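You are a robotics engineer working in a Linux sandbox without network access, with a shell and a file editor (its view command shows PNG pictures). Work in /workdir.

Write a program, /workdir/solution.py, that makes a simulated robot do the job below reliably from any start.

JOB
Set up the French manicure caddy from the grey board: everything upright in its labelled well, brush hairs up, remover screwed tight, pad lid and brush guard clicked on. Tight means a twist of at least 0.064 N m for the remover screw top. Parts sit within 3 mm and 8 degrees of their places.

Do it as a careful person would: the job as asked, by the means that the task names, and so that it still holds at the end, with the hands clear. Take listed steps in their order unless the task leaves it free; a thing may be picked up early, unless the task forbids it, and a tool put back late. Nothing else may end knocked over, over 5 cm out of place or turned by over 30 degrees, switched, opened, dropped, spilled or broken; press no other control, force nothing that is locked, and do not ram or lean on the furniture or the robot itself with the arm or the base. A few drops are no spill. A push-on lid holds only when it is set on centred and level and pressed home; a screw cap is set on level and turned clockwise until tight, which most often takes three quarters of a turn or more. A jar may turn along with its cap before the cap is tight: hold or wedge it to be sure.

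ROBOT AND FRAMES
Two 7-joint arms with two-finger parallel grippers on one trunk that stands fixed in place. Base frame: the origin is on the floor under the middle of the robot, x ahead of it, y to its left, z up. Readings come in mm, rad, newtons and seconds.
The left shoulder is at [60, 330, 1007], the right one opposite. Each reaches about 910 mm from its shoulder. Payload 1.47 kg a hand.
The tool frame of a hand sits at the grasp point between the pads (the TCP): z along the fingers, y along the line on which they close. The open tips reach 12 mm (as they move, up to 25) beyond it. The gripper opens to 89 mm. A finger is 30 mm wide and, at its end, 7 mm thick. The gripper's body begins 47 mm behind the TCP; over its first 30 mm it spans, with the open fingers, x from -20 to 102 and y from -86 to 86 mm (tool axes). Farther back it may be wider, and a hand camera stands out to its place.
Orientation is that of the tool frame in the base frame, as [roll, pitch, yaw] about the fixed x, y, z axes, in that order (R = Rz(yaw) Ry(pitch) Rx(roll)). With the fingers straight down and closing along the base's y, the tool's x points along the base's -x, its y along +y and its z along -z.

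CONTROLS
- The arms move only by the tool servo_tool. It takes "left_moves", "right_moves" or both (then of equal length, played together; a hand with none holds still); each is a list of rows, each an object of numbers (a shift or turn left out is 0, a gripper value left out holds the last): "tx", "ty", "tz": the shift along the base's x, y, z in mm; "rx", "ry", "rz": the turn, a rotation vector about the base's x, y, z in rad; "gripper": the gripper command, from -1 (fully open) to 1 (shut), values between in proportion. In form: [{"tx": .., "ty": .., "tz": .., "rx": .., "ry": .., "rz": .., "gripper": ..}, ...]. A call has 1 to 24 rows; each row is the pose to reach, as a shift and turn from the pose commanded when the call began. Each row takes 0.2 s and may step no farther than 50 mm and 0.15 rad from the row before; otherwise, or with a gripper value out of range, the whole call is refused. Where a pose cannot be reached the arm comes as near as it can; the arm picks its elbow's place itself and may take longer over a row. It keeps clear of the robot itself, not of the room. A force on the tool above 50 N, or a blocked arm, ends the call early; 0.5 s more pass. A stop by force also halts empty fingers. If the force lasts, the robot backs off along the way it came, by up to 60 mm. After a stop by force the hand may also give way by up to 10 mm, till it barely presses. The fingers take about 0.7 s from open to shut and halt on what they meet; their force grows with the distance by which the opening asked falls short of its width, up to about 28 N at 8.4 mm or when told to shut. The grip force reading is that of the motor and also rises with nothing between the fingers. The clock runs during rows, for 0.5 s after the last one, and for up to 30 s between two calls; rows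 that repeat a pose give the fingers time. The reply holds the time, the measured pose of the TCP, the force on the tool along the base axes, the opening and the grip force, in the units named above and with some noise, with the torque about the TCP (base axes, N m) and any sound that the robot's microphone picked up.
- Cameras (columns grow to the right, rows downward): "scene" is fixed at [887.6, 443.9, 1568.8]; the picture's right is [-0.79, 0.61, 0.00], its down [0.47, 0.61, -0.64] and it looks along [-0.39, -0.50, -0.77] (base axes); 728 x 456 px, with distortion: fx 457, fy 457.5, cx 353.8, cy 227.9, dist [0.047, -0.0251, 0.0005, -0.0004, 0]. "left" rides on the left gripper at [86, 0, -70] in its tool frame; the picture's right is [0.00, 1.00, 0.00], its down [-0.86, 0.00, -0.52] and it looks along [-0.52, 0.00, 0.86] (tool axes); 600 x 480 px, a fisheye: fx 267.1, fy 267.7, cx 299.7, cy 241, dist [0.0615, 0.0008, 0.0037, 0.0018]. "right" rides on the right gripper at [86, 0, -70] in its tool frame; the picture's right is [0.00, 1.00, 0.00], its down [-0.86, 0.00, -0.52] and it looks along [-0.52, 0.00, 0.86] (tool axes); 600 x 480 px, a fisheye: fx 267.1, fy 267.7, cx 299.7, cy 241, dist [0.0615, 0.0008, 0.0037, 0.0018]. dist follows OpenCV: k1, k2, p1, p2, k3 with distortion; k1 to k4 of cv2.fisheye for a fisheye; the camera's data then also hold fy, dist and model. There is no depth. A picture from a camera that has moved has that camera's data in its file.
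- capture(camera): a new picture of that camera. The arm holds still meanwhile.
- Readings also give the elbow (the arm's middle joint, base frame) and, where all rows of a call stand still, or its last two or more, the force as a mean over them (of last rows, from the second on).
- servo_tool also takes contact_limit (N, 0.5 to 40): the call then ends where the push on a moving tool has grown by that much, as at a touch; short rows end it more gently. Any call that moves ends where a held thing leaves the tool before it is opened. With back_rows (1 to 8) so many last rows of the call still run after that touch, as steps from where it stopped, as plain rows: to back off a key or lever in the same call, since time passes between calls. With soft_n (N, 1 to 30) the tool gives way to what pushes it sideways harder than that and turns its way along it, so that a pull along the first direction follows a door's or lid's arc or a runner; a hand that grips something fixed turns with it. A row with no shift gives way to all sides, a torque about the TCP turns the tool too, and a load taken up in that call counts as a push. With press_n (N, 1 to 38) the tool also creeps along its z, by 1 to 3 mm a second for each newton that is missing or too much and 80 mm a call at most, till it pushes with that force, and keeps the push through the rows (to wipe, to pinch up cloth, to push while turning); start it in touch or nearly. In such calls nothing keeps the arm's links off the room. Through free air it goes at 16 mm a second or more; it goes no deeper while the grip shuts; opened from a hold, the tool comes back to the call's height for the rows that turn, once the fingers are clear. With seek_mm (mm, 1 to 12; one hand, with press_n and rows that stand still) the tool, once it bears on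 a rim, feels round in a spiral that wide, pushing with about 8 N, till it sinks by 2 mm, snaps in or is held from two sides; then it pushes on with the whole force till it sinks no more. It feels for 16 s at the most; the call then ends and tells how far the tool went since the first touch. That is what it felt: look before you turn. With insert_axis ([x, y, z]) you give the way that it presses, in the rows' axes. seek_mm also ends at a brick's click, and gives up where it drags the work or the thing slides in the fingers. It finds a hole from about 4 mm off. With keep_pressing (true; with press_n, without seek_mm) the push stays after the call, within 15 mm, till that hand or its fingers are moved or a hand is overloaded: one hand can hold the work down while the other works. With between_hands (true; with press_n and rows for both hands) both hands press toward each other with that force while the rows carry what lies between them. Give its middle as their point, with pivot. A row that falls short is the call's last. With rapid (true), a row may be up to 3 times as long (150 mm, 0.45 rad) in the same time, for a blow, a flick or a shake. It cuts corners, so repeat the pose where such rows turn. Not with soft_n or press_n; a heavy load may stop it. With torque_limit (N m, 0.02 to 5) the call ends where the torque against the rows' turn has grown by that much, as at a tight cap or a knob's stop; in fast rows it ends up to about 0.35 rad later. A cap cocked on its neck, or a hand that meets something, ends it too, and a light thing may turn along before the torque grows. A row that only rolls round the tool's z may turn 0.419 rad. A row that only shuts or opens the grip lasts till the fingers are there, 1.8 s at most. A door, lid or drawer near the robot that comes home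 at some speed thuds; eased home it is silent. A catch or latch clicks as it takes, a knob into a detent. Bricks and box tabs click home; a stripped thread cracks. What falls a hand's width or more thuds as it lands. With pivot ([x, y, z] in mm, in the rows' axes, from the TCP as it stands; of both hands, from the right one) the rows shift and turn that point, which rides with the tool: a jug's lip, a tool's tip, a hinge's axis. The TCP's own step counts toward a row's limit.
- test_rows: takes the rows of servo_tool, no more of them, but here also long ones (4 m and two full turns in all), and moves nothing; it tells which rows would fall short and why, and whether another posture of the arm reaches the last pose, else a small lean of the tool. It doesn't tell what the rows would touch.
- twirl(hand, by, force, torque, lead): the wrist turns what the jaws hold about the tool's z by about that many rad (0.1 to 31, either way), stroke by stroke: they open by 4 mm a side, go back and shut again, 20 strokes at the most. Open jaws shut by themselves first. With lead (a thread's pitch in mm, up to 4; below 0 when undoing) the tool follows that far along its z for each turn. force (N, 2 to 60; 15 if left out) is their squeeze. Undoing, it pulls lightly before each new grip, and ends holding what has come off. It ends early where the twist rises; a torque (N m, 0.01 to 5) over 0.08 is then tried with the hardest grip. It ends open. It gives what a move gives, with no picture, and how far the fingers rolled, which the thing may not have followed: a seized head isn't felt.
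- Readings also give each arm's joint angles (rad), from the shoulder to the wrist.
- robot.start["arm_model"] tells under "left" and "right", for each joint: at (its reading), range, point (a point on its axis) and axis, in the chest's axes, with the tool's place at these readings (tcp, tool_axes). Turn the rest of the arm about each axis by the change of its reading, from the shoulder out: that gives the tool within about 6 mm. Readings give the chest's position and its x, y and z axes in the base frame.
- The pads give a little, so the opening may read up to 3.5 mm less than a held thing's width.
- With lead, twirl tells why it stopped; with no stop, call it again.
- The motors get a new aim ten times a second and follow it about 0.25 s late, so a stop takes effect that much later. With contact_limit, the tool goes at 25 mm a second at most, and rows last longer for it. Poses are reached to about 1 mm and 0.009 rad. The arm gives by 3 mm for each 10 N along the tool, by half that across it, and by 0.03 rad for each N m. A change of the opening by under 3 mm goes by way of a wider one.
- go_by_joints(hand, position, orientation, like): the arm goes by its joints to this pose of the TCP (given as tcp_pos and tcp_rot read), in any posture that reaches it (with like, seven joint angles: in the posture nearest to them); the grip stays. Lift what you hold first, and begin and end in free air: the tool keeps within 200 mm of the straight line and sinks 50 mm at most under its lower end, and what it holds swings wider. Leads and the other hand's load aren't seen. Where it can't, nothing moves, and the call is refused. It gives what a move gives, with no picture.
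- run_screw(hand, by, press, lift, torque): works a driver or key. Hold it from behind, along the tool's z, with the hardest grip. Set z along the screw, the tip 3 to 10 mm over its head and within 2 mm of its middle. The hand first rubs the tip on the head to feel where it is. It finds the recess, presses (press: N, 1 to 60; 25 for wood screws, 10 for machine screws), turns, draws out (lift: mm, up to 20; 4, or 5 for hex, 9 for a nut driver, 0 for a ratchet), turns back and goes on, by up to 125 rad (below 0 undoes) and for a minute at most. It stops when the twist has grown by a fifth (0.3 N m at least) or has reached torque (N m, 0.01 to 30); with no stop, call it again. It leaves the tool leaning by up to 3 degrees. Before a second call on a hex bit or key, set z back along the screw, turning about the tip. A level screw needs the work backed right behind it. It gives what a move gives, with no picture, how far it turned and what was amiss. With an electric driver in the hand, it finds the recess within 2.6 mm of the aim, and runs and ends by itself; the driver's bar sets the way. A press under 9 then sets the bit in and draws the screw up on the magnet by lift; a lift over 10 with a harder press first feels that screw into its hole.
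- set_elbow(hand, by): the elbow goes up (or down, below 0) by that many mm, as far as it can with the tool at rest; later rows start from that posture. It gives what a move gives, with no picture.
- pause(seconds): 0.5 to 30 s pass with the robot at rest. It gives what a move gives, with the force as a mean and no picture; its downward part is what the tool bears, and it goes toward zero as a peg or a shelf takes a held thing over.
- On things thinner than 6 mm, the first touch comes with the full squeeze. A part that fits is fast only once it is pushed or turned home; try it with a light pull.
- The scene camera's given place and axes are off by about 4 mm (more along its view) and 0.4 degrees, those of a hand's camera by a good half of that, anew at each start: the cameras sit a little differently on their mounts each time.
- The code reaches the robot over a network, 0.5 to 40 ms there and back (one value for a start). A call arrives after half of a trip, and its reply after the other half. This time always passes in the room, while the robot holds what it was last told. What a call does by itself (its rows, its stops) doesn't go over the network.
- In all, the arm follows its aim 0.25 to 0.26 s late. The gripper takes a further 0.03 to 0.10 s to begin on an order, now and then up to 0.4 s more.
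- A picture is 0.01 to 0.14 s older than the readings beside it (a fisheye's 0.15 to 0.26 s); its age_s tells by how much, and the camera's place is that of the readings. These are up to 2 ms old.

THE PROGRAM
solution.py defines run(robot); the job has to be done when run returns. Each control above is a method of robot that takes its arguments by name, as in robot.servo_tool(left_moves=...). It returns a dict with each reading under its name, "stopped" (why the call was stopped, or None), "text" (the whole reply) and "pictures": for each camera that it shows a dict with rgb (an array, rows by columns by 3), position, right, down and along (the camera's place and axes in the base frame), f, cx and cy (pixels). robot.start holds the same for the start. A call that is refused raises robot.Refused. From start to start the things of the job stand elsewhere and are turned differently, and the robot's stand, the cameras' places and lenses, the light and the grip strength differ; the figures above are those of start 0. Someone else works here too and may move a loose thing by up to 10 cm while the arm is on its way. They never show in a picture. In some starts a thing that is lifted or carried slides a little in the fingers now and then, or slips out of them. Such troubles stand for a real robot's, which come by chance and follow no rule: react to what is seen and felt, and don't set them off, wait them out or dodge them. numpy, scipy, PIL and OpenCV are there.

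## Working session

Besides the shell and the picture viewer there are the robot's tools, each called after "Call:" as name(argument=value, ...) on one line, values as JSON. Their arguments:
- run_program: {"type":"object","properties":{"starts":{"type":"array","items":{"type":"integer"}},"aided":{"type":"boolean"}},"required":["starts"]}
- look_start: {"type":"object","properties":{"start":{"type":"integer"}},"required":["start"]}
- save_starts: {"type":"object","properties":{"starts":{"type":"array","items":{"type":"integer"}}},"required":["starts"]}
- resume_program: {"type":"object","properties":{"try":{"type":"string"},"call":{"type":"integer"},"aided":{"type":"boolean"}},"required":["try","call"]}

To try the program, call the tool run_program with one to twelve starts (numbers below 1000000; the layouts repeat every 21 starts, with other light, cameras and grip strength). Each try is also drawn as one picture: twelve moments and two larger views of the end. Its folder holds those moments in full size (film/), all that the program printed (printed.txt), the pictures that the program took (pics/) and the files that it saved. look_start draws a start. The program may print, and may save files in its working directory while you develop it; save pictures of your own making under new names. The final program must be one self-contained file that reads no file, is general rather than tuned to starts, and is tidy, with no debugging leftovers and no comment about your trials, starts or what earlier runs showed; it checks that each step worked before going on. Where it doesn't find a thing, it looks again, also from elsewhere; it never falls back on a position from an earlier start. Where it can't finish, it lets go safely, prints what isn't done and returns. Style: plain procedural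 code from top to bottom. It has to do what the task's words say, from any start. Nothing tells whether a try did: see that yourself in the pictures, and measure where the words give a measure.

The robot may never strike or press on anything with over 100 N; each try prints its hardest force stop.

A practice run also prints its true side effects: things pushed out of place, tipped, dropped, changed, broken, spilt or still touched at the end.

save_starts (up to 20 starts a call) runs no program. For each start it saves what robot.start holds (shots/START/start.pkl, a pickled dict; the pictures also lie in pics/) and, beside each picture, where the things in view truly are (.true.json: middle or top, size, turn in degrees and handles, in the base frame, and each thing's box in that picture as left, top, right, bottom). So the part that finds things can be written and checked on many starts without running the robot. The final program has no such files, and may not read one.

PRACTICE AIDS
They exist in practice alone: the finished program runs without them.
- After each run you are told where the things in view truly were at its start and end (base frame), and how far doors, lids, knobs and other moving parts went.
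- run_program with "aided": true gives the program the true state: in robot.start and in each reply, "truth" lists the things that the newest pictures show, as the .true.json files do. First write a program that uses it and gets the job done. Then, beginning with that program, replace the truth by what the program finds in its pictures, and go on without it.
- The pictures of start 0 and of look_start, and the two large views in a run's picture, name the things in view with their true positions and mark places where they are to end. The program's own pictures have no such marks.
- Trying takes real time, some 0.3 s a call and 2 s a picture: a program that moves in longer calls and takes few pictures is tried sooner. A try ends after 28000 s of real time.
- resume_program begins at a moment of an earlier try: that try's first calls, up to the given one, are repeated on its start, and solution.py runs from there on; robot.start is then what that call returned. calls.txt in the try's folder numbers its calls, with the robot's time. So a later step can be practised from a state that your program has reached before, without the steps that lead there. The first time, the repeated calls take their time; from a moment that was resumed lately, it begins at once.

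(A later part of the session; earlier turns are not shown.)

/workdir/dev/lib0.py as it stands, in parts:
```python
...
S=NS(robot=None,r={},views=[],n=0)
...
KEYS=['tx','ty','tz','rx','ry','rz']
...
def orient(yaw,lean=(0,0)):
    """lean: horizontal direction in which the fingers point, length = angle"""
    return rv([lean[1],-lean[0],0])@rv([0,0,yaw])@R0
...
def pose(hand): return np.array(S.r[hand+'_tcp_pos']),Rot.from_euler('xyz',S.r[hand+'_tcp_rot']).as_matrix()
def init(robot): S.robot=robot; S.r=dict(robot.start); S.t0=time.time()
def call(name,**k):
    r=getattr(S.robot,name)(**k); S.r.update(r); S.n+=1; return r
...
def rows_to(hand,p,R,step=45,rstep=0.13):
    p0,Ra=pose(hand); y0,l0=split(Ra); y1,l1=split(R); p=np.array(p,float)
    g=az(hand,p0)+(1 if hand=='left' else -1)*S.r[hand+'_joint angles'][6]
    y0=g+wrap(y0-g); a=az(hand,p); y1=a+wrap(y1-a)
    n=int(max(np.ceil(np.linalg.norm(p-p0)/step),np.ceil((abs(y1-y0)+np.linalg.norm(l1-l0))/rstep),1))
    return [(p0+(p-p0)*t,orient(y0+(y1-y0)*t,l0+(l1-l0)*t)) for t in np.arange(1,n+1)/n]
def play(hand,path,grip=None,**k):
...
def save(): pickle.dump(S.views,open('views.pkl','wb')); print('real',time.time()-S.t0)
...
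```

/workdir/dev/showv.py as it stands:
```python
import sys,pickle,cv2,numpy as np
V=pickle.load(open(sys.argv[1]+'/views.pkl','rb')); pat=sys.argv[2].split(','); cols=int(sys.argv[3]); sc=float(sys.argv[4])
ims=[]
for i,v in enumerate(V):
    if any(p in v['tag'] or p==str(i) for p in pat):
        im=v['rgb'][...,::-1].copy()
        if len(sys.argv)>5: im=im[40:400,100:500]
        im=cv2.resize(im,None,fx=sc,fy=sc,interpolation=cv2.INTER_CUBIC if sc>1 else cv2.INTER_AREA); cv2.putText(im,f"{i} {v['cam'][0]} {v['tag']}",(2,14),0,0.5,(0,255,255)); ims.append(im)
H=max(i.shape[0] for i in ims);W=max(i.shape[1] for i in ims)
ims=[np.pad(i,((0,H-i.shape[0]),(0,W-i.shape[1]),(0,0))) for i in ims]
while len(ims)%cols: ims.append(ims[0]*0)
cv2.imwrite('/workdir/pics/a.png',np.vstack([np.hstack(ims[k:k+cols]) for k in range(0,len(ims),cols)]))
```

Call:
resume_program(try="runs/008_start3", call=426, aided=true)

```text
start 3: the program ran to its end; ended at 814 s after 114 calls; force stops 0; side effects: none; picture: runs/009_start3/film.png
truly, at the start (base frame, mm): new white polish middle [451.0, 339.0, 794.0], turned 16.0 degrees; new top coat middle [401.0, -6.0, 800.0], turned -105.0 degrees; new base coat middle [365.0, -149.0, 794.0], turned 87.0 degrees; new pink polish middle [540.0, 136.0, 800.0], turned -174.0 degrees; new remover middle [395.0, -296.0, 815.0], turned 56.0 degrees; dip cup middle [387.0, -76.0, 779.0], turned -126.0 degrees; pad tub middle [551.0, -249.0, 792.0], turned 84.0 degrees; filbert brush middle [420.0, 145.0, 781.0], turned 2.0 degrees; remover screw top middle [421.0, -171.0, 775.0], turned 113.0 degrees; pad tub lid middle [582.0, -337.0, 778.0], turned -175.0 degrees; brush guard middle [388.0, 95.0, 789.0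], turned -99.0 degrees; caddy block middle [547.0, -50.0, 781.0], turned -90.0 degrees; grey work board middle [500.0, -50.0, 771.0], turned -90.0 degrees; practice nail with the black peg middle [695.0, 131.0, 784.0], turned -85.0 degrees; practice nail with the gold peg middle [695.0, 87.0, 784.0], turned -85.0 degrees; practice nail with the white peg middle [695.0, 175.0, 784.0], turned -90.0 degrees
truly, at the end (base frame, mm): new white polish middle [590.0, -82.0, 814.0], turned -4.0 degrees; new top coat middle [590.0, -148.0, 814.0], turned -127.0 degrees; new base coat middle [592.0, 50.0, 814.0], turned 36.0 degrees; new pink polish middle [591.0, -16.0, 814.0], turned 175.0 degrees; new remover middle [521.0, 51.0, 829.0], turned -12.0 degrees; dip cup middle [522.0, -16.0, 800.0], turned -144.0 degrees; pad tub middle [524.0, -142.0, 806.0], turned 92.0 degrees; filbert brush middle [521.0, -74.0, 848.0], turned -5.0 degrees; remover screw top middle [521.0, 51.0, 873.0], turned -175.0 degrees; pad tub lid middle [524.0, -142.0, 836.0], turned -175.0 degrees; brush guard middle [521.0, -73.0, 912.0], turned -136.0 degrees; caddy block middle [548.0, -49.0, 781.0], turned -90.0 degrees; grey work board middle [501.0, -49.0, 771.0], turned -90.0 degrees; clean-up brush middle [692.0, -144.0, 764.0], turned 58.0 degrees; cotton pad middle [738.0, -89.0, 761.0], its own corners [[717.0, -68.0, 761.0], [717.0, -109.0, 761.0], [758.0, -109.0, 761.0], [758.0, -68.0, 761.0]], 100% lying open; clean-up brush bristles middle [739.0, -70.0, 766.0], turned to 0.0 degrees (shut -65.0, open 65.0)
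truly, parts that move: sanding bit turns from 0 (shut) to 360 (open) degrees: -0 at the start, -0 to -0 on the way, -0 at the end; electric nail file switch turns from -12 (shut) to 12 (open) degrees: -12 at the start, -12 to -12 on the way, -12 at the end; clean-up brush bristles turns from -65 (shut) to 65 (open) degrees: 0 at the start, 0 to 0 on the way, 0 at the end
7 grip left p[468.9, 249.7, 815.7] F[-0.5, -0.5, -0.4] M[-0.03, 0.0, 0.02] w11.5 g28.2  
#93 t785.8 move err[1.5 1.2 1.3] 0.001 left p[470.5, 251.2, 991.3] F[-0.1, -0.2, 0.0] M[0.01, -0.01, 0.02] w11.5 g28.1  
#94 t788.8 move err[-0.4 -1.1 -1.8] 0.001 left p[521.3, -76.1, 987.2] F[-0.2, -0.6, 0.2] M[-0.01, -0.01, -0.02] w11.5 g28.1  
#95 t790.5 move err[-0.1  0.5  0.8] 0.001 left p[521.6, -74.5, 980.8] F[-0.1, -0.1, 1.0] M[0.01, 0.02, 0.0] w11.5 g27.9  
#96 t791.4 move err[ 0.2 -0.9 -0.4] 0.001 left p[521.9, -75.9, 979.6] F[-0.1, -0.8, 0.5] M[-0.02, -0.01, -0.01] w11.5 g27.8  
#97 t792.3 move err[-0.3  0.5 -0.5] 0.002 left p[521.4, -74.5, 979.5] F[0.2, 0.4, -0.1] M[0.0, -0.02, 0.02] w11.5 g27.8  
#100 t799.2 move err[-0.7 -0.2  0.5] 0.006 right p[520.2, -230.8, 898.9] F[0.2, 0.4, -0.5] M[-0.02, 0.0, -0.02] w88.9 g0.1  
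#101 t800.5 move err[-0.1 -0.4  0.1] 0.003 right p[520.8, -171.0, 848.5] F[1.3, -0.8, -0.2] M[-0.02, 0.0, 0.02] w88.9 g0.0  
{'name': 'filbert brush', 'centre': [522.0, -74.0, 848.0], 'size': [10.0, 10.0, 153.0], 'yaw': -4.0, 'tilt': 0, 'foot_top_z': [772.0, 925.0]}
#103 t804.4 move err[ 0.4 -0.9 15.7] 0.001 left p[522.1, -75.9, 939.7] F[0.6, -0.1, 0.2] M[0.0, 0.0, 0.04] w11.5 g28.6 stopped in row 16 (left hand): the force on the tool changed by as much as was asked; the commanded pose now lies on the row's line, as far along as the tool got stopped in row 16 (left hand): the force on the tool changed by as much as was asked; the commanded pose now lies on the row's line, as far along as the tool got
depth 34.299999999999955
#105 t805.9 press left p[521.6, -75.5, 939.4] F[-0.2, 0.1, 4.1] M[0.0, -0.02, 0.01] w11.5 g27.7  
#106 t807.5 press left p[521.6, -75.1, 939.4] F[0.4, -0.2, 6.1] M[0.03, -0.02, 0.02] w11.5 g28.2  
#107 t809.0 press left p[521.9, -76.7, 939.2] F[0.1, -0.7, 8.3] M[-0.01, -0.01, 0.03] w11.5 g27.8  
#108 t810.5 press left p[522.5, -76.5, 937.8] F[1.0, 0.6, 11.2] M[0.07, -0.01, 0.0] w11.5 g28.0  heard: snap
#111 t812.4 grip left p[522.2, -76.0, 938.1] F[-0.4, -0.5, 0.6] M[-0.01, -0.02, 0.04] w27.7 g0.1  
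#112 t813.5 move err[-1.1  1.2 -8.3] 0.011 left p[521.1, -74.8, 989.8] F[0.0, 0.2, 0.1] M[-0.03, -0.02, -0.01] w27.7 g0.0  
{'name': 'filbert brush', 'centre': [521.0, -74.0, 848.0], 'size': [10.0, 10.0, 153.0], 'yaw': -5.0, 'tilt': 0, 'foot_top_z': [772.0, 925.0]} {'name': 'brush guard', 'centre': [521.0, -73.0, 912.0], 'size': [12.0, 12.0, 46.0], 'yaw': -136.0, 'tilt': 0, 'foot_top_z': [889.0, 935.0]}
real 358.991229057312
```

```bash
cd /workdir; grep -e '^#' -e "^    " runs/009_start3/printed.txt | sed -n '1,46p' | cut -c1-150 | sed 's/ w25.*g2[0-9.]*//'; python3 dev/showv.py runs/009_start3 'guard' 4 1 c
```

```text
#1 t668.0 unload right p[520.8, 50.4, 887.3] F[0.6, 0.7, 3.1] M[-0.03, -0.13, 0.01]  
#2 t668.9 grip right p[520.8, 50.6, 886.1] F[0.4, 0.0, 0.5] M[0.03, 0.02, -0.01] w37.5 g0.0  
#5 t678.7 move err[-0.4  0.   0.8] 0.008 right p[520.4, 50.6, 891.9] F[-1.0, 0.7, -0.3] M[0.01, 0.04, 0.01] w37.5 g0.0  
#6 t679.6 grip right p[520.5, 50.5, 891.9] F[0.6, 0.8, 0.2] M[-0.01, -0.04, 0.03]  
#7 t681.0 turn 2.50 right p[521.7, 51.2, 891.7] F[-2.0, -1.9, 12.4] M[-0.06, 0.23, 0.0]  
#8 t682.3 turn 2.20 right p[521.9, 51.3, 891.6] F[-3.8, -3.5, 12.5] M[-0.13, 0.18, 0.04]  
#9 t683.6 turn 1.90 right p[521.6, 50.9, 891.4] F[-2.8, -1.2, 13.0] M[-0.09, 0.17, 0.06]  
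#10 t685.0 turn 1.60 right p[522.2, 51.3, 891.3] F[-2.3, -2.8, 13.0] M[-0.1, 0.14, 0.02]  
#11 t686.3 turn 1.30 right p[522.1, 51.1, 890.8] F[-1.4, -1.2, 11.8] M[-0.03, 0.11, -0.01]  
#12 t687.6 turn 1.00 right p[522.1, 51.2, 890.7] F[-1.4, -1.5, 11.5] M[-0.05, 0.04, -0.03]  
#13 t689.0 turn 0.70 right p[522.3, 51.1, 890.5] F[-1.7, -1.1, 11.4] M[-0.1, 0.05, 0.01]  
#14 t690.3 turn 0.40 right p[522.2, 51.1, 890.3] F[-1.6, -2.9, 11.1] M[-0.12, -0.01, 0.06]  
#15 t691.6 turn 0.10 right p[522.3, 51.3, 890.2] F[-2.4, -2.3, 13.0] M[-0.11, 0.07, 0.0]  
#16 t693.0 turn -0.20 right p[522.4, 51.1, 890.1] F[-0.2, -1.5, 12.1] M[-0.1, 0.0, -0.01]  
#17 t694.3 turn -0.50 right p[522.1, 51.1, 889.9] F[-2.0, -1.5, 12.7] M[-0.13, 0.08, 0.01]  
#18 t695.6 turn -0.80 right p[522.0, 51.3, 889.7] F[0.2, -2.1, 12.1] M[-0.03, 0.07, 0.0]  
#19 t696.9 turn -1.10 right p[522.1, 50.7, 889.7] F[-1.4, -1.0, 11.2] M[-0.15, 0.05, 0.03]  
#20 t698.7 turn -1.40 right p[522.1, 51.0, 889.5] F[-2.1, -1.3, 12.4] M[-0.02, 0.13, 0.04]  
#21 t700.4 turn -1.70 right p[522.3, 51.1, 889.5] F[-2.8, -1.9, 11.8] M[-0.11, 0.1, 0.05]  
#22 t702.5 turn -2.00 right p[522.1, 51.0, 889.5] F[-2.7, -0.1, 12.1] M[-0.03, 0.1, 0.0]  
#23 t703.8 turn -2.21 right p[522.1, 51.2, 889.7] F[-0.4, -0.4, 1.1] M[-0.01, -0.02, -0.01] stopped in row 2 (right hand): the torque grew
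    Mz [-0.02, -0.01, -0.02, -0.01, 0.02] -0.008 [-0.64, -0.4, 0.38]
    cap [522.0, 52.0, 873.0] -138.0 0 bottle 25.0 rel 197.0 []
#30 t710.3 turn -2.29 right p[523.5, 52.9, 889.6] F[-3.8, -4.1, 15.3] M[-0.1, 0.18, 0.09]  
    Mz [0.06, 0.1, 0.04, 0.06] 0.065 [-3.05, -2.98, 16.34]
    cap [524.0, 53.0, 873.0] -142.0 2 bottle 21.0 rel 197.0 []
#36 t715.7 turn -2.36 right p[524.0, 52.8, 889.6] F[-3.9, -2.9, 17.0] M[-0.1, 0.18, 0.11]  
    Mz [0.07, 0.03, 0.01, 0.05] 0.04 [-3.02, -2.48, 15.26]
    cap [525.0, 53.0, 873.0] -147.0 2 bottle 16.0 rel 197.0 []
#42 t721.2 turn -2.45 right p[524.1, 52.8, 889.8] F[-2.3, -3.3, 15.7] M[-0.09, 0.07, 0.09]  
    Mz [0.04, 0.05, 0.02, 0.02] 0.032 [-2.35, -2.5, 15.68]
    cap [524.0, 53.0, 873.0] -152.0 2 bottle 11.0 rel 197.0 []
#48 t726.6 turn -2.52 right p[524.1, 53.1, 889.7] F[-3.6, -3.2, 17.6] M[-0.09, 0.09, 0.18]  
    Mz [0.06, 0.07, 0.07, 0.0] 0.05 [-2.96, -2.54, 16.25]
    cap [525.0, 53.0, 873.0] -156.0 2 bottle 7.0 rel 197.0 []
#54 t732.1 turn -2.61 right p[524.3, 53.0, 889.8] F[-2.8, -3.2, 15.4] M[-0.09, 0.04, 0.13]  
    Mz [0.07, 0.03, 0.08, 0.04] 0.055 [-2.45, -2.64, 16.79]
    cap [525.0, 53.0, 873.0] -161.0 2 bottle 2.0 rel 197.0 []
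#60 t737.5 turn -2.69 right p[524.1, 52.7, 889.7] F[-1.6, -1.9, 14.8] M[0.0, 0.0, 0.1]  
    Mz [0.03, 0.06, 0.0, 0.04] 0.032 [-1.77, -1.21, 14.75]
    cap [524.0, 53.0, 873.0] -165.0 2 bottle -2.0 rel 197.0 []
#66 t743.0 turn -2.77 right p[524.2, 52.5, 889.6] F[-3.1, -0.6, 16.0] M[-0.05, -0.02, 0.11]  
    Mz [-0.02, 0.05, 0.02, 0.0] 0.012 [-2.18, -1.82, 16.05]
    cap [525.0, 53.0, 873.0] -170.0 2 bottle -7.0 rel 197.0 []
#72 t748.4 turn -2.85 right p[524.4, 52.5, 889.6] F[-2.9, -1.6, 15.3] M[-0.02, 0.01, 0.13]  
    Mz [0.07, 0.0, 0.01, 0.0] 0.02 [-2.44, -1.29, 15.45]
```

View /workdir/pics/a.png

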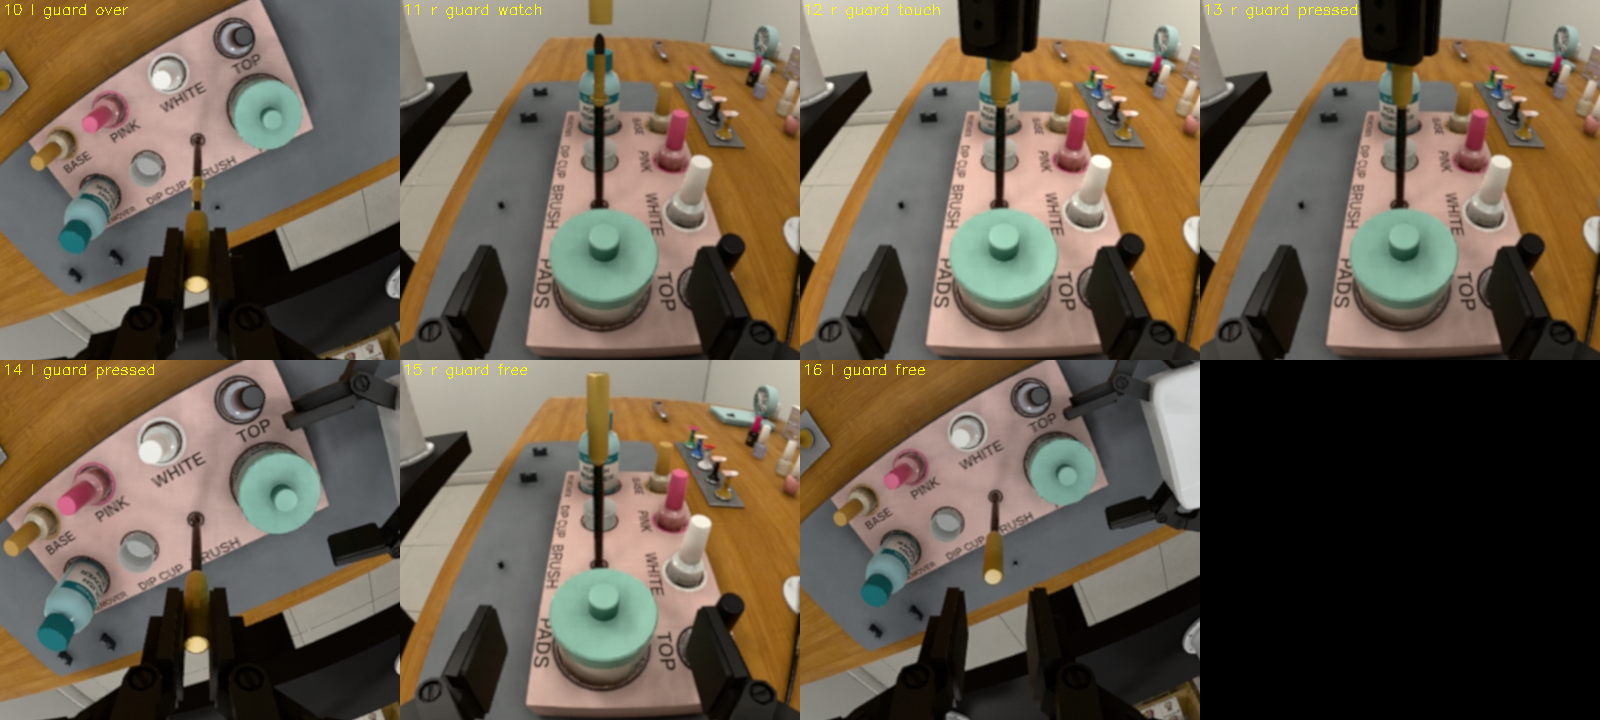

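```bash
cd /workdir; python3 - <<'E'
import pickle,numpy as np
V=pickle.load(open('/workdir/runs/006_start3/views.pkl','rb'))
for v in V:
    if v['tag'].startswith(('held','over')):
        n=v['tag'][5:]; t=[t for t in v['truth'] if t['name']==n]
        if t: print(v['tag'],np.round(np.array(t[0]['centre'])-v['tcp'][v['cam']][0],1),t[0]['tilt'])
E
cat > solution.py <<'E'
import sys; sys.path.insert(0,'/workdir/dev')
from lib0 import *
def run(robot):
    init(robot)
    h='left'
    def err(p,R):
        q,Q=pose(h); return '%s %s'%(np.round(q-p,1),np.round(1000*Rot.from_matrix(Q@R.T).as_rotvec()))
    t=S.r['time_s']
    p,R=np.array([400,400,1020.]),orient(0)
    r=play(h,rows_to(h,p,R,110,0.35),rapid=True); print('rapid',r['time_s']-t,err(p,R),r['stopped']); print(r['text'])
    for k in range(3): call('pause',seconds=0.5); print('  pause',err(p,R))
    cmd=[p,R]
    def go(p,R,step=45,rs=0.13,hold=0,**k):
        path=rows_to(h,p,R,step,rs); path+=[path[-1]]*hold; t=S.r['time_s']
        rows=[dict(zip(KEYS,map(float,np.r_[a-cmd[0],Rot.from_matrix(b@cmd[1].T).as_rotvec()]))) for a,b in path]
        r=call('servo_tool',left_moves=rows,**k); cmd[:]=[p,R]; print('go',p,len(rows),k,'dt %.2f'%(r['time_s']-t),err(p,R),r['stopped'])
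    for tgt,kw in [([600,0,980],dict(step=110,rs=.35,rapid=True)),([450,300,980],{}),([600,0,980],{}),([600,0,940],{}),([600,0,930],dict(step=3)),([601,0,930],{}),([602,0,930],{}),([601,0,930],{}),([600,0,930],{}),([600,1,930],{}),([600,2,930],{}),([600,1,930],{}),([600,1,900],dict(step=5,contact_limit=3)),([600,1,930],{}),([600,1,900],dict(step=30,contact_limit=3))]:
        p=np.array(tgt,float); go(p,R,**kw)
        for k in range(2): call('pause',seconds=0.5); print('      pause',err(p,R))
    p=np.array([500,100,1000.]);R=orient(1.5,(0.5,0)); go(p,R,110,.4,rapid=True); call('pause',seconds=0.5); print('      pause',err(p,R))
    R=orient(-2.2,(0,0)); go(p,R,110,.4,rapid=True); call('pause',seconds=0.5); print('      pause',err(p,R))
    R=orient(1.5,(0,0)); go(p,R,110,.4); call('pause',seconds=0.5); print('      pause',err(p,R))
    t=time.time()
    print(call('test_rows',left_moves=[{'tx':100},{'tx':100,'rz':2.}])['text'],time.time()-t)
    print(call('test_rows',left_moves=[{'tx':100},{'tx':100,'rz':-2.}]))
    print(call('test_rows',left_moves=[{'ty':-200},{'ty':-300}])['text'])
    print(call('test_rows',left_moves=[{'tx':-250},{'tx':-450}])['text'])
    save()
E
```

```text
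held new pink polish [ -0.5   0.2 -35.5] 0
over new pink polish [  0.1  -0.4 -34.9] 0
held new white polish [ -0.4   0.1 -37.1] 0
over new white polish [  0.5   0.1 -36.5] 0
held new top coat [ -0.1   0.2 -35.1] 0
over new top coat [ -0.6   0.6 -37.4] 0
held new base coat [  0.3  -0.1 -34.6] 0
over new base coat [ -0.3   0.4 -35. ] 0
held dip cup [  0.3  -0.3 -26.3] 1
over dip cup [ -0.3   0.5 -26.5] 2
held new remover [ -0.4   0.3 -28. ] 1
over new remover [  0.2  -0.5 -39.9] 3
held pad tub [ -0.1   0.2 -28.2] 0
over pad tub [  0.1  -0.4 -34.3] 1
held pad tub lid [  0.2  -1.2 -26. ] 1
held remover screw top [  0.   -0.1 -20.9] 0
held brush guard [ -0.2  -0.1 -27.5] 0
```

Call:
run_program(starts=[1,2], aided=true)

```text
start 1: the program ran to its end; ended at 67 s after 59 calls; force stops 0; side effects: none; picture: runs/010_start1/film.png
truly, at the start (base frame, mm): new white polish middle [463.0, 343.0, 800.0], turned 113.0 degrees; new top coat middle [381.0, 162.0, 800.0], turned 33.0 degrees; new base coat middle [521.0, 282.0, 800.0], turned 94.0 degrees; new pink polish middle [526.0, 462.0, 794.0], turned -70.0 degrees; new remover middle [505.0, -121.0, 815.0], turned 162.0 degrees; dip cup middle [467.0, 416.0, 779.0], turned 24.0 degrees; pad tub middle [388.0, -94.0, 792.0], turned 58.0 degrees; filbert brush middle [420.0, 295.0, 781.0], turned 2.0 degrees; remover screw top middle [382.0, 91.0, 775.0], turned 159.0 degrees; pad tub lid middle [548.0, -298.0, 772.0], turned -143.0 degrees; brush guard middle [493.0, -65.0, 789.0], turned 172.0 degrees; grey work board middle [500.0, 100.0, 771.0], turned -90.0 degrees; caddy block middle [547.0, 100.0, 781.0], turned -90.0 degrees
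truly, at the end (base frame, mm): new white polish middle [463.0, 343.0, 800.0], turned 113.0 degrees; new top coat middle [381.0, 162.0, 800.0], turned 33.0 degrees; new base coat middle [521.0, 282.0, 800.0], turned 94.0 degrees; new pink polish middle [526.0, 462.0, 794.0], turned -70.0 degrees; new remover middle [505.0, -121.0, 815.0], turned 162.0 degrees; dip cup middle [467.0, 416.0, 779.0], turned 24.0 degrees; pad tub middle [388.0, -94.0, 792.0], turned 58.0 degrees; filbert brush middle [420.0, 295.0, 781.0], turned 2.0 degrees; remover screw top middle [382.0, 91.0, 775.0], turned 159.0 degrees; pad tub lid middle [548.0, -298.0, 772.0], turned -143.0 degrees; brush guard middle [493.0, -65.0, 789.0], turned 172.0 degrees; caddy block middle [547.0, 100.0, 781.0], turned -90.0 degrees; grey work board middle [500.0, 100.0, 771.0], turned -90.0 degrees; clean-up brush middle [692.0, 6.0, 764.0], turned 58.0 degrees; practice nail with the gold peg middle [695.0, 237.0, 784.0], turned -85.0 degrees; cotton pad middle [738.0, 61.0, 761.0], its own corners [[717.0, 82.0, 761.0], [717.0, 41.0, 761.0], [758.0, 41.0, 761.0], [758.0, 82.0, 761.0]], 100% lying open
, 'centre': [381.0, 162.0, 800.0], 'size': [29.0, 29.0, 69.0], 'yaw': 33.0, 'tilt': 0, 'foot_top_z': [766.0, 835.0]}, {'name': 'new base coat', 'centre': [521.0, 282.0, 800.0], 'size': [29.0, 29.0, 69.0], 'yaw': 94.0, 'tilt': 0, 'foot_top_z': [766.0, 835.0]}, {'name': 'new pink polish', 'centre': [526.0, 462.0, 794.0], 'size': [29.0, 29.0, 69.0], 'yaw': -70.0, 'tilt': 0, 'foot_top_z': [760.0, 829.0]}, {'name': 'new remover', 'centre': [505.0, -121.0, 815.0], 'size': [42.0, 42.0, 98.0], 'yaw': 162.0, 'tilt': 0, 'foot_top_z': [766.0, 864.0]}, {'name': 'dip cup', 'centre': [467.0, 416.0, 779.0], 'size': [32.0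, 30.0, 25.0], 'yaw': 24.0, 'tilt': 0, 'foot_top_z': [766.0, 791.0]}, {'name': 'pad tub', 'centre': [388.0, -94.0, 792.0], 'size': [56.0, 56.0, 52.0], 'yaw': 58.0, 'tilt': 0, 'foot_top_z': [766.0, 818.0]}, {'name': 'filbert brush', 'centre': [420.0, 295.0, 781.0], 'size': [10.0, 10.0, 153.0], 'yaw': 2.0, 'tilt': 90, 'foot_top_z': [775.0, 788.0]}, {'name': 'remover screw top', 'centre': [382.0, 91.0, 775.0], 'size': [26.0, 26.0, 18.0], 'yaw': 159.0, 'tilt': 0, 'foot_top_z': [766.0, 784.0]}, {'name': 'pad tub lid', 'centre': [548.0, -298.0, 772.0], 'size': [58.0, 58.0, 24.0], 'yaw': -143.0, 'tilt': 0, 'foot_top_z': [760.0, 784.0]}, {'name': 'brush guard', 'centre': [493.0, -65.0, 789.0], 'size': [12.0, 12.0, 46.0], 'yaw': 172.0, 'tilt': 0, 'foot_top_z': [766.0, 812.0]}, {'name': 'caddy block', 'centre': [547.0, 100.0, 781.0], 'size': [270.0, 136.0, 30.0], 'yaw': -90.0, 'tilt': 0, 'foot_top_z': [766.0, 796.0]}, {'name': 'grey work board', 'centre': [500.0, 100.0, 771.0], 'size': [640.0, 240.0, 22.0], 'yaw': -90.0, 'tilt': 0, 'foot_top_z': [760.0, 782.0]}, {'name': 'clean-up brush', 'centre': [692.0, 6.0, 764.0], 'size': [166.0, 8.0, 7.0], 'yaw': 58.0, 'tilt': 2, 'foot_top_z': [758.0, 770.0]}, {'name': 'practice nail with the gold peg', 'centre': [695.0, 237.0, 784.0], 'size': [25.0, 25.0, 40.0], 'yaw': -85.0, 'tilt': 0, 'foot_top_z': [764.0, 804.0]}, {'name': 'cotton pad', 'centre': [738.0, 61.0, 761.0], 'corners': [[765.0, 54.0, 761.0], [745.0, 89.0, 761.0], [709.0, 69.0, 761.0], [730.0, 33.0, 761.0]], 'top_z': 761.0, 'own_corners': [[717.0, 82.0, 761.0], [717.0, 41.0, 761.0], [758.0, 41.0, 761.0], [758.0, 82.0, 761.0]], 'lies_open': 1.0}], 'pictures': {}}
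left hand would fall short: row 1, 2 (row 1: the arm would meet the other arm; short by 19.0 mm and 0.0 rad; no clear posture reaches the last pose from here)
every row is in reach
real 57.46705961227417

start 2: the program ran to its end; ended at 65 s after 59 calls; force stops 0; side effects: none; picture: runs/010_start2/film.png
truly, at the start (base frame, mm): new white polish middle [512.0, 313.0, 800.0], turned -138.0 degrees; new top coat middle [517.0, 432.0, 774.0], turned 4.0 degrees; new base coat middle [404.0, 111.0, 800.0], turned 95.0 degrees; new pink polish middle [546.0, 435.0, 794.0], turned -166.0 degrees; new remover middle [541.0, -132.0, 815.0], turned 175.0 degrees; dip cup middle [594.0, 232.0, 779.0], turned 20.0 degrees; pad tub middle [427.0, -301.0, 786.0], turned 74.0 degrees; filbert brush middle [419.0, 245.0, 781.0], turned 2.0 degrees; remover screw top middle [514.0, -303.0, 769.0], turned 99.0 degrees; pad tub lid middle [407.0, 41.0, 779.0], turned 156.0 degrees; brush guard middle [584.0, 318.0, 789.0], turned 77.0 degrees; grey work board middle [500.0, 50.0, 771.0], turned -90.0 degrees; caddy block middle [547.0, 50.0, 781.0], turned -90.0 degrees
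truly, at the end (base frame, mm): new white polish middle [512.0, 313.0, 800.0], turned -138.0 degrees; new top coat middle [517.0, 432.0, 774.0], turned 4.0 degrees; new base coat middle [404.0, 111.0, 800.0], turned 95.0 degrees; new pink polish middle [546.0, 435.0, 794.0], turned -166.0 degrees; new remover middle [541.0, -132.0, 815.0], turned 175.0 degrees; dip cup middle [594.0, 232.0, 779.0], turned 20.0 degrees; pad tub middle [427.0, -301.0, 786.0], turned 74.0 degrees; filbert brush middle [419.0, 245.0, 781.0], turned 2.0 degrees; remover screw top middle [514.0, -303.0, 769.0], turned 99.0 degrees; pad tub lid middle [407.0, 41.0, 779.0], turned 156.0 degrees; brush guard middle [584.0, 318.0, 789.0], turned 77.0 degrees; caddy block middle [547.0, 50.0, 781.0], turned -90.0 degrees; grey work board middle [500.0, 50.0, 771.0], turned -90.0 degrees; practice nail with the gold peg middle [695.0, 187.0, 784.0], turned -85.0 degrees; practice nail with the black peg middle [695.0, 231.0, 784.0], turned -85.0 degrees; clean-up brush middle [692.0, -44.0, 764.0], turned 58.0 degrees
truly, parts that move: left table drawer slides from 0 (shut) to 300 (open) mm: 0 at the start, 0 to 0 on the way, 0 at the end
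': 0, 'foot_top_z': [766.0, 835.0]}, {'name': 'new top coat', 'centre': [517.0, 432.0, 774.0], 'size': [29.0, 29.0, 69.0], 'yaw': 4.0, 'tilt': 90, 'foot_top_z': [754.0, 794.0]}, {'name': 'new base coat', 'centre': [404.0, 111.0, 800.0], 'size': [29.0, 29.0, 69.0], 'yaw': 95.0, 'tilt': 0, 'foot_top_z': [766.0, 835.0]}, {'name': 'new pink polish', 'centre': [546.0, 435.0, 794.0], 'size': [29.0, 29.0, 69.0], 'yaw': -166.0, 'tilt': 0, 'foot_top_z': [760.0, 829.0]}, {'name': 'new remover', 'centre': [541.0, -132.0, 815.0], 'size': [42.0, 42.0, 98.0], 'yaw': 175.0, 'tilt': 0, 'foot_top_z': [766.0, 864.0]}, {'name': 'dip cup', 'centre': [594.0, 232.0, 779.0], 'size': [32.0, 30.0, 25.0], 'yaw': 20.0, 'tilt': 0, 'foot_top_z': [766.0, 791.0]}, {'name': 'pad tub', 'centre': [427.0, -301.0, 786.0], 'size': [56.0, 56.0, 52.0], 'yaw': 74.0, 'tilt': 0, 'foot_top_z': [760.0, 812.0]}, {'name': 'filbert brush', 'centre': [419.0, 245.0, 781.0], 'size': [10.0, 10.0, 153.0], 'yaw': 2.0, 'tilt': 90, 'foot_top_z': [775.0, 788.0]}, {'name': 'remover screw top', 'centre': [514.0, -303.0, 769.0], 'size': [26.0, 26.0, 18.0], 'yaw': 99.0, 'tilt': 0, 'foot_top_z': [760.0, 778.0]}, {'name': 'pad tub lid', 'centre': [407.0, 41.0, 779.0], 'size': [58.0, 58.0, 24.0], 'yaw': 156.0, 'tilt': 1, 'foot_top_z': [766.0, 792.0]}, {'name': 'brush guard', 'centre': [584.0, 318.0, 789.0], 'size': [12.0, 12.0, 46.0], 'yaw': 77.0, 'tilt': 0, 'foot_top_z': [766.0, 812.0]}, {'name': 'caddy block', 'centre': [547.0, 50.0, 781.0], 'size': [270.0, 136.0, 30.0], 'yaw': -90.0, 'tilt': 0, 'foot_top_z': [766.0, 796.0]}, {'name': 'grey work board', 'centre': [500.0, 50.0, 771.0], 'size': [640.0, 240.0, 22.0], 'yaw': -90.0, 'tilt': 0, 'foot_top_z': [760.0, 782.0]}, {'name': 'practice nail with the gold peg', 'centre': [695.0,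 187.0, 784.0], 'size': [25.0, 25.0, 40.0], 'yaw': -85.0, 'tilt': 0, 'foot_top_z': [764.0, 804.0]}, {'name': 'practice nail with the black peg', 'centre': [695.0, 231.0, 784.0], 'size': [25.0, 25.0, 40.0], 'yaw': -85.0, 'tilt': 0, 'foot_top_z': [764.0, 804.0]}, {'name': 'clean-up brush', 'centre': [692.0, -44.0, 764.0], 'size': [166.0, 8.0, 7.0], 'yaw': 58.0, 'tilt': 2, 'foot_top_z': [758.0, 770.0]}], 'pictures': {}}
left hand would fall short: row 2 (row 2: the arm would meet the other arm; short by 50.0 mm and 0.0 rad; no clear posture reaches the last pose from here; it does with the tool turned by [-0.524, 0.035, 0.0] rad about the base axes)
every row is in reach
real 57.45761466026306
```

```bash
cd /workdir; ls; ls runs; cut -c1-170 runs/010_start1/printed.txt | head -120
```

```text
dev
mont.py
pics
runs
shots
solution.py
start0
truth_all.txt
tt.py
002_start1
004_start0
005_start0
006_start3
007_start3
008_start3
009_start3
010_start1
010_start2
rapid 2.4 [ 0.  -0.3 -1.6] [ 2. -0. -4.] None
time_s: 2.4
left_tcp_pos: [400.0, 399.7, 1018.4]
left_tcp_rot: [-3.14, 0.0, -0.004]
left_force: [-0.7, -0.4, -0.1]
left_moment: [-0.02, 0.0, -0.01]
left_grip_width: 88.7
left_finger_force: 0.1
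left_joint angles: [-0.389, -0.454, 0.157, 2.321, 0.072, 1.267, -0.272]
left_elbow: [-13.2, 291.7, 1292.0]
right_tcp_pos: [383.1, -81.5, 1089.8]
right_tcp_rot: [-3.142, 0.0, -3.141]
right_force: [0.0, 0.7, -0.5]
right_moment: [-0.01, 0.03, 0.03]
right_grip_width: 88.9
right_finger_force: 0.1
right_joint angles: [0.771, -0.239, -0.099, 1.939, -0.024, 1.442, -2.464]
right_elbow: [49.4, -348.0, 1303.0]
left joints allow a turn about the tool's z of: [2.967, -4.538]
chest position: [0.1, 0.3, 1006.8]
chest axes: [[1.0, 0.0, 0.0], [0.0, 1.0, -0.0001], [0.0, 0.0001, 1.0]]
  pause [ 0.3  0.  -1.7] [-1. -2. -2.]
  pause [ 0.3  0.  -1.6] [-1. -2. -2.]
  pause [ 0.3  0.  -1.6] [-1. -2. -2.]
go [600.   0. 980.] 5 {'rapid': True} dt 2.30 [-3.6  0.2  0.6] [-1. -2. -2.] None
      pause [-3.3  0.3  0.6] [-1.  0. -2.]
      pause [-3.3  0.3  0.8] [-1. -2. -2.]
go [450. 300. 980.] 8 {} dt 2.90 [ 2.2 -2.2 -2.2] [-1. -2. -2.] None
      pause [ 2.3 -2.2 -2.1] [-1. -2. -2.]
      pause [ 2.3 -2.2 -2.1] [-1. -2. -2.]
go [600.   0. 980.] 8 {} dt 2.90 [-0.9  1.9 -0.5] [-1. -2. -2.] None
      pause [-0.9  1.9 -0.7] [-1. -2. -2.]
      pause [-0.9  1.9 -0.7] [-1. -2. -2.]
go [600.   0. 940.] 1 {} dt 0.90 [ 0.5  1.7 -2.6] [ 2. -0. -2.] None
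      pause [ 0.7  1.8 -1.3] [-1. -2. -2.]
      pause [ 0.7  1.8 -1.4] [-1. -2. -2.]
go [600.   0. 930.] 3 {} dt 1.80 [ 0.2 -0.6 -0.9] [-1. -2. -2.] None
      pause [ 0.2 -0.6 -1. ] [-1. -2. -2.]
      pause [ 0.2 -0.6 -1. ] [-1. -2. -2.]
go [601.   0. 930.] 1 {} dt 0.70 [0.2 0.2 0.2] [-1. -2. -2.] None
      pause [ 0.1  0.1 -0.2] [-1. -2. -2.]
      pause [ 0.1  0.1 -0.1] [-1. -2. -2.]
go [602.   0. 930.] 1 {} dt 0.70 [-0.4 -0.9  0. ] [-1. -2. -2.] None
      pause [-0.4 -1.  -0.2] [-1. -2. -2.]
      pause [-0.4 -1.  -0.2] [-1. -2. -2.]
go [601.   0. 930.] 1 {} dt 0.70 [-1.  -0.8 -0.4] [-1.  0. -2.] None
      pause [-0.9 -0.7 -0.2] [-1. -2. -2.]
      pause [-0.9 -0.7 -0.2] [-1. -2. -2.]
go [600.   0. 930.] 1 {} dt 0.70 [-0.4  0.4 -0.3] [-1. -2. -2.] None
      pause [-1.2 -0.3 -0.1] [-1. -2. -2.]
      pause [-1.2 -0.2 -0.1] [-1. -2. -2.]
go [600.   1. 930.] 1 {} dt 0.70 [-0.7  0.7  0.8] [-1. -2. -2.] None
      pause [-0.7  0.7  0.6] [-1. -2. -2.]
      pause [-0.7  0.7  0.7] [-1. -2. -2.]
go [600.   2. 930.] 1 {} dt 0.70 [-0.7 -0.3  0.6] [-1. -2. -2.] None
      pause [-0.7 -0.3  0.6] [-1. -2. -2.]
      pause [-0.7 -0.3  0.6] [-1. -2. -2.]
go [600.   1. 930.] 1 {} dt 0.80 [-0.4 -0.2  0.4] [-1.  0. -2.] None
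      pause [-0.6 -0.4  0.5] [-1. -2. -2.]
      pause [-0.6 -0.3  0.5] [-1. -2. -2.]
go [600.   1. 900.] 7 {'contact_limit': 3} dt 1.90 [-0.7  0.1 -1.5] [-1.  0. -2.] None
      pause [-0.8 -0.1 -0.7] [-1. -2. -2.]
      pause [-0.8 -0.1 -0.8] [-1. -2. -2.]
go [600.   1. 930.] 1 {} dt 1.50 [-0.8 -0.3 -2.2] [-1.  0. -2.] None
      pause [-0.9 -0.4 -2. ] [-1. -2. -2.]
      pause [-0.9 -0.4 -2.1] [-1. -2. -2.]
go [600.   1. 900.] 1 {'contact_limit': 3} dt 2.40 [ 0.7 -1.3 -0.4] [-1. -2. -2.] None
      pause [ 0.7 -1.3 -0.4] [-1. -2. -2.]
      pause [ 0.7 -1.3 -0.4] [-1. -2. -2.]
go [ 500.  100. 1000.] 6 {'rapid': True} dt 1.80 [ 1.7  2.2 -2.6] [-1. -1. -3.] None
      pause [ 1.7  2.2 -2.5] [-2. -1. -1.]
go [ 500.  100. 1000.] 11 {'rapid': True} dt 2.80 [ 0.3  0.4 -0.4] [ 0.  0. -6.] None
      pause [ 0.   0.1 -0.8] [ 1.  1. -3.]
go [ 500.  100. 1000.] 10 {} dt 2.50 [-0.6  0.3  0.4] [-2. -1.  1.] None
      pause [-0.8  0.   0.3] [-2. -1. -1.]
left hand would fall short: row 2 (row 2: joint 7 at its end (1 is at the shoulder); short by 0.0 mm and 0.209 rad; another posture of the arm reaches the last pose) 0.45
{'stopped': None, 'text': 'every row is in reach', 'every row is in reach': '', 'truth': [{'name': 'new white polish', 'centre': [463.0, 343.0, 800.0], 'size': [29.0, 29.
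left hand would fall short: row 1, 2 (row 1: the arm would meet the other arm; short by 19.0 mm and 0.0 rad; no clear posture reaches the last pose from here)
every row is in reach
real 57.46705961227417
```

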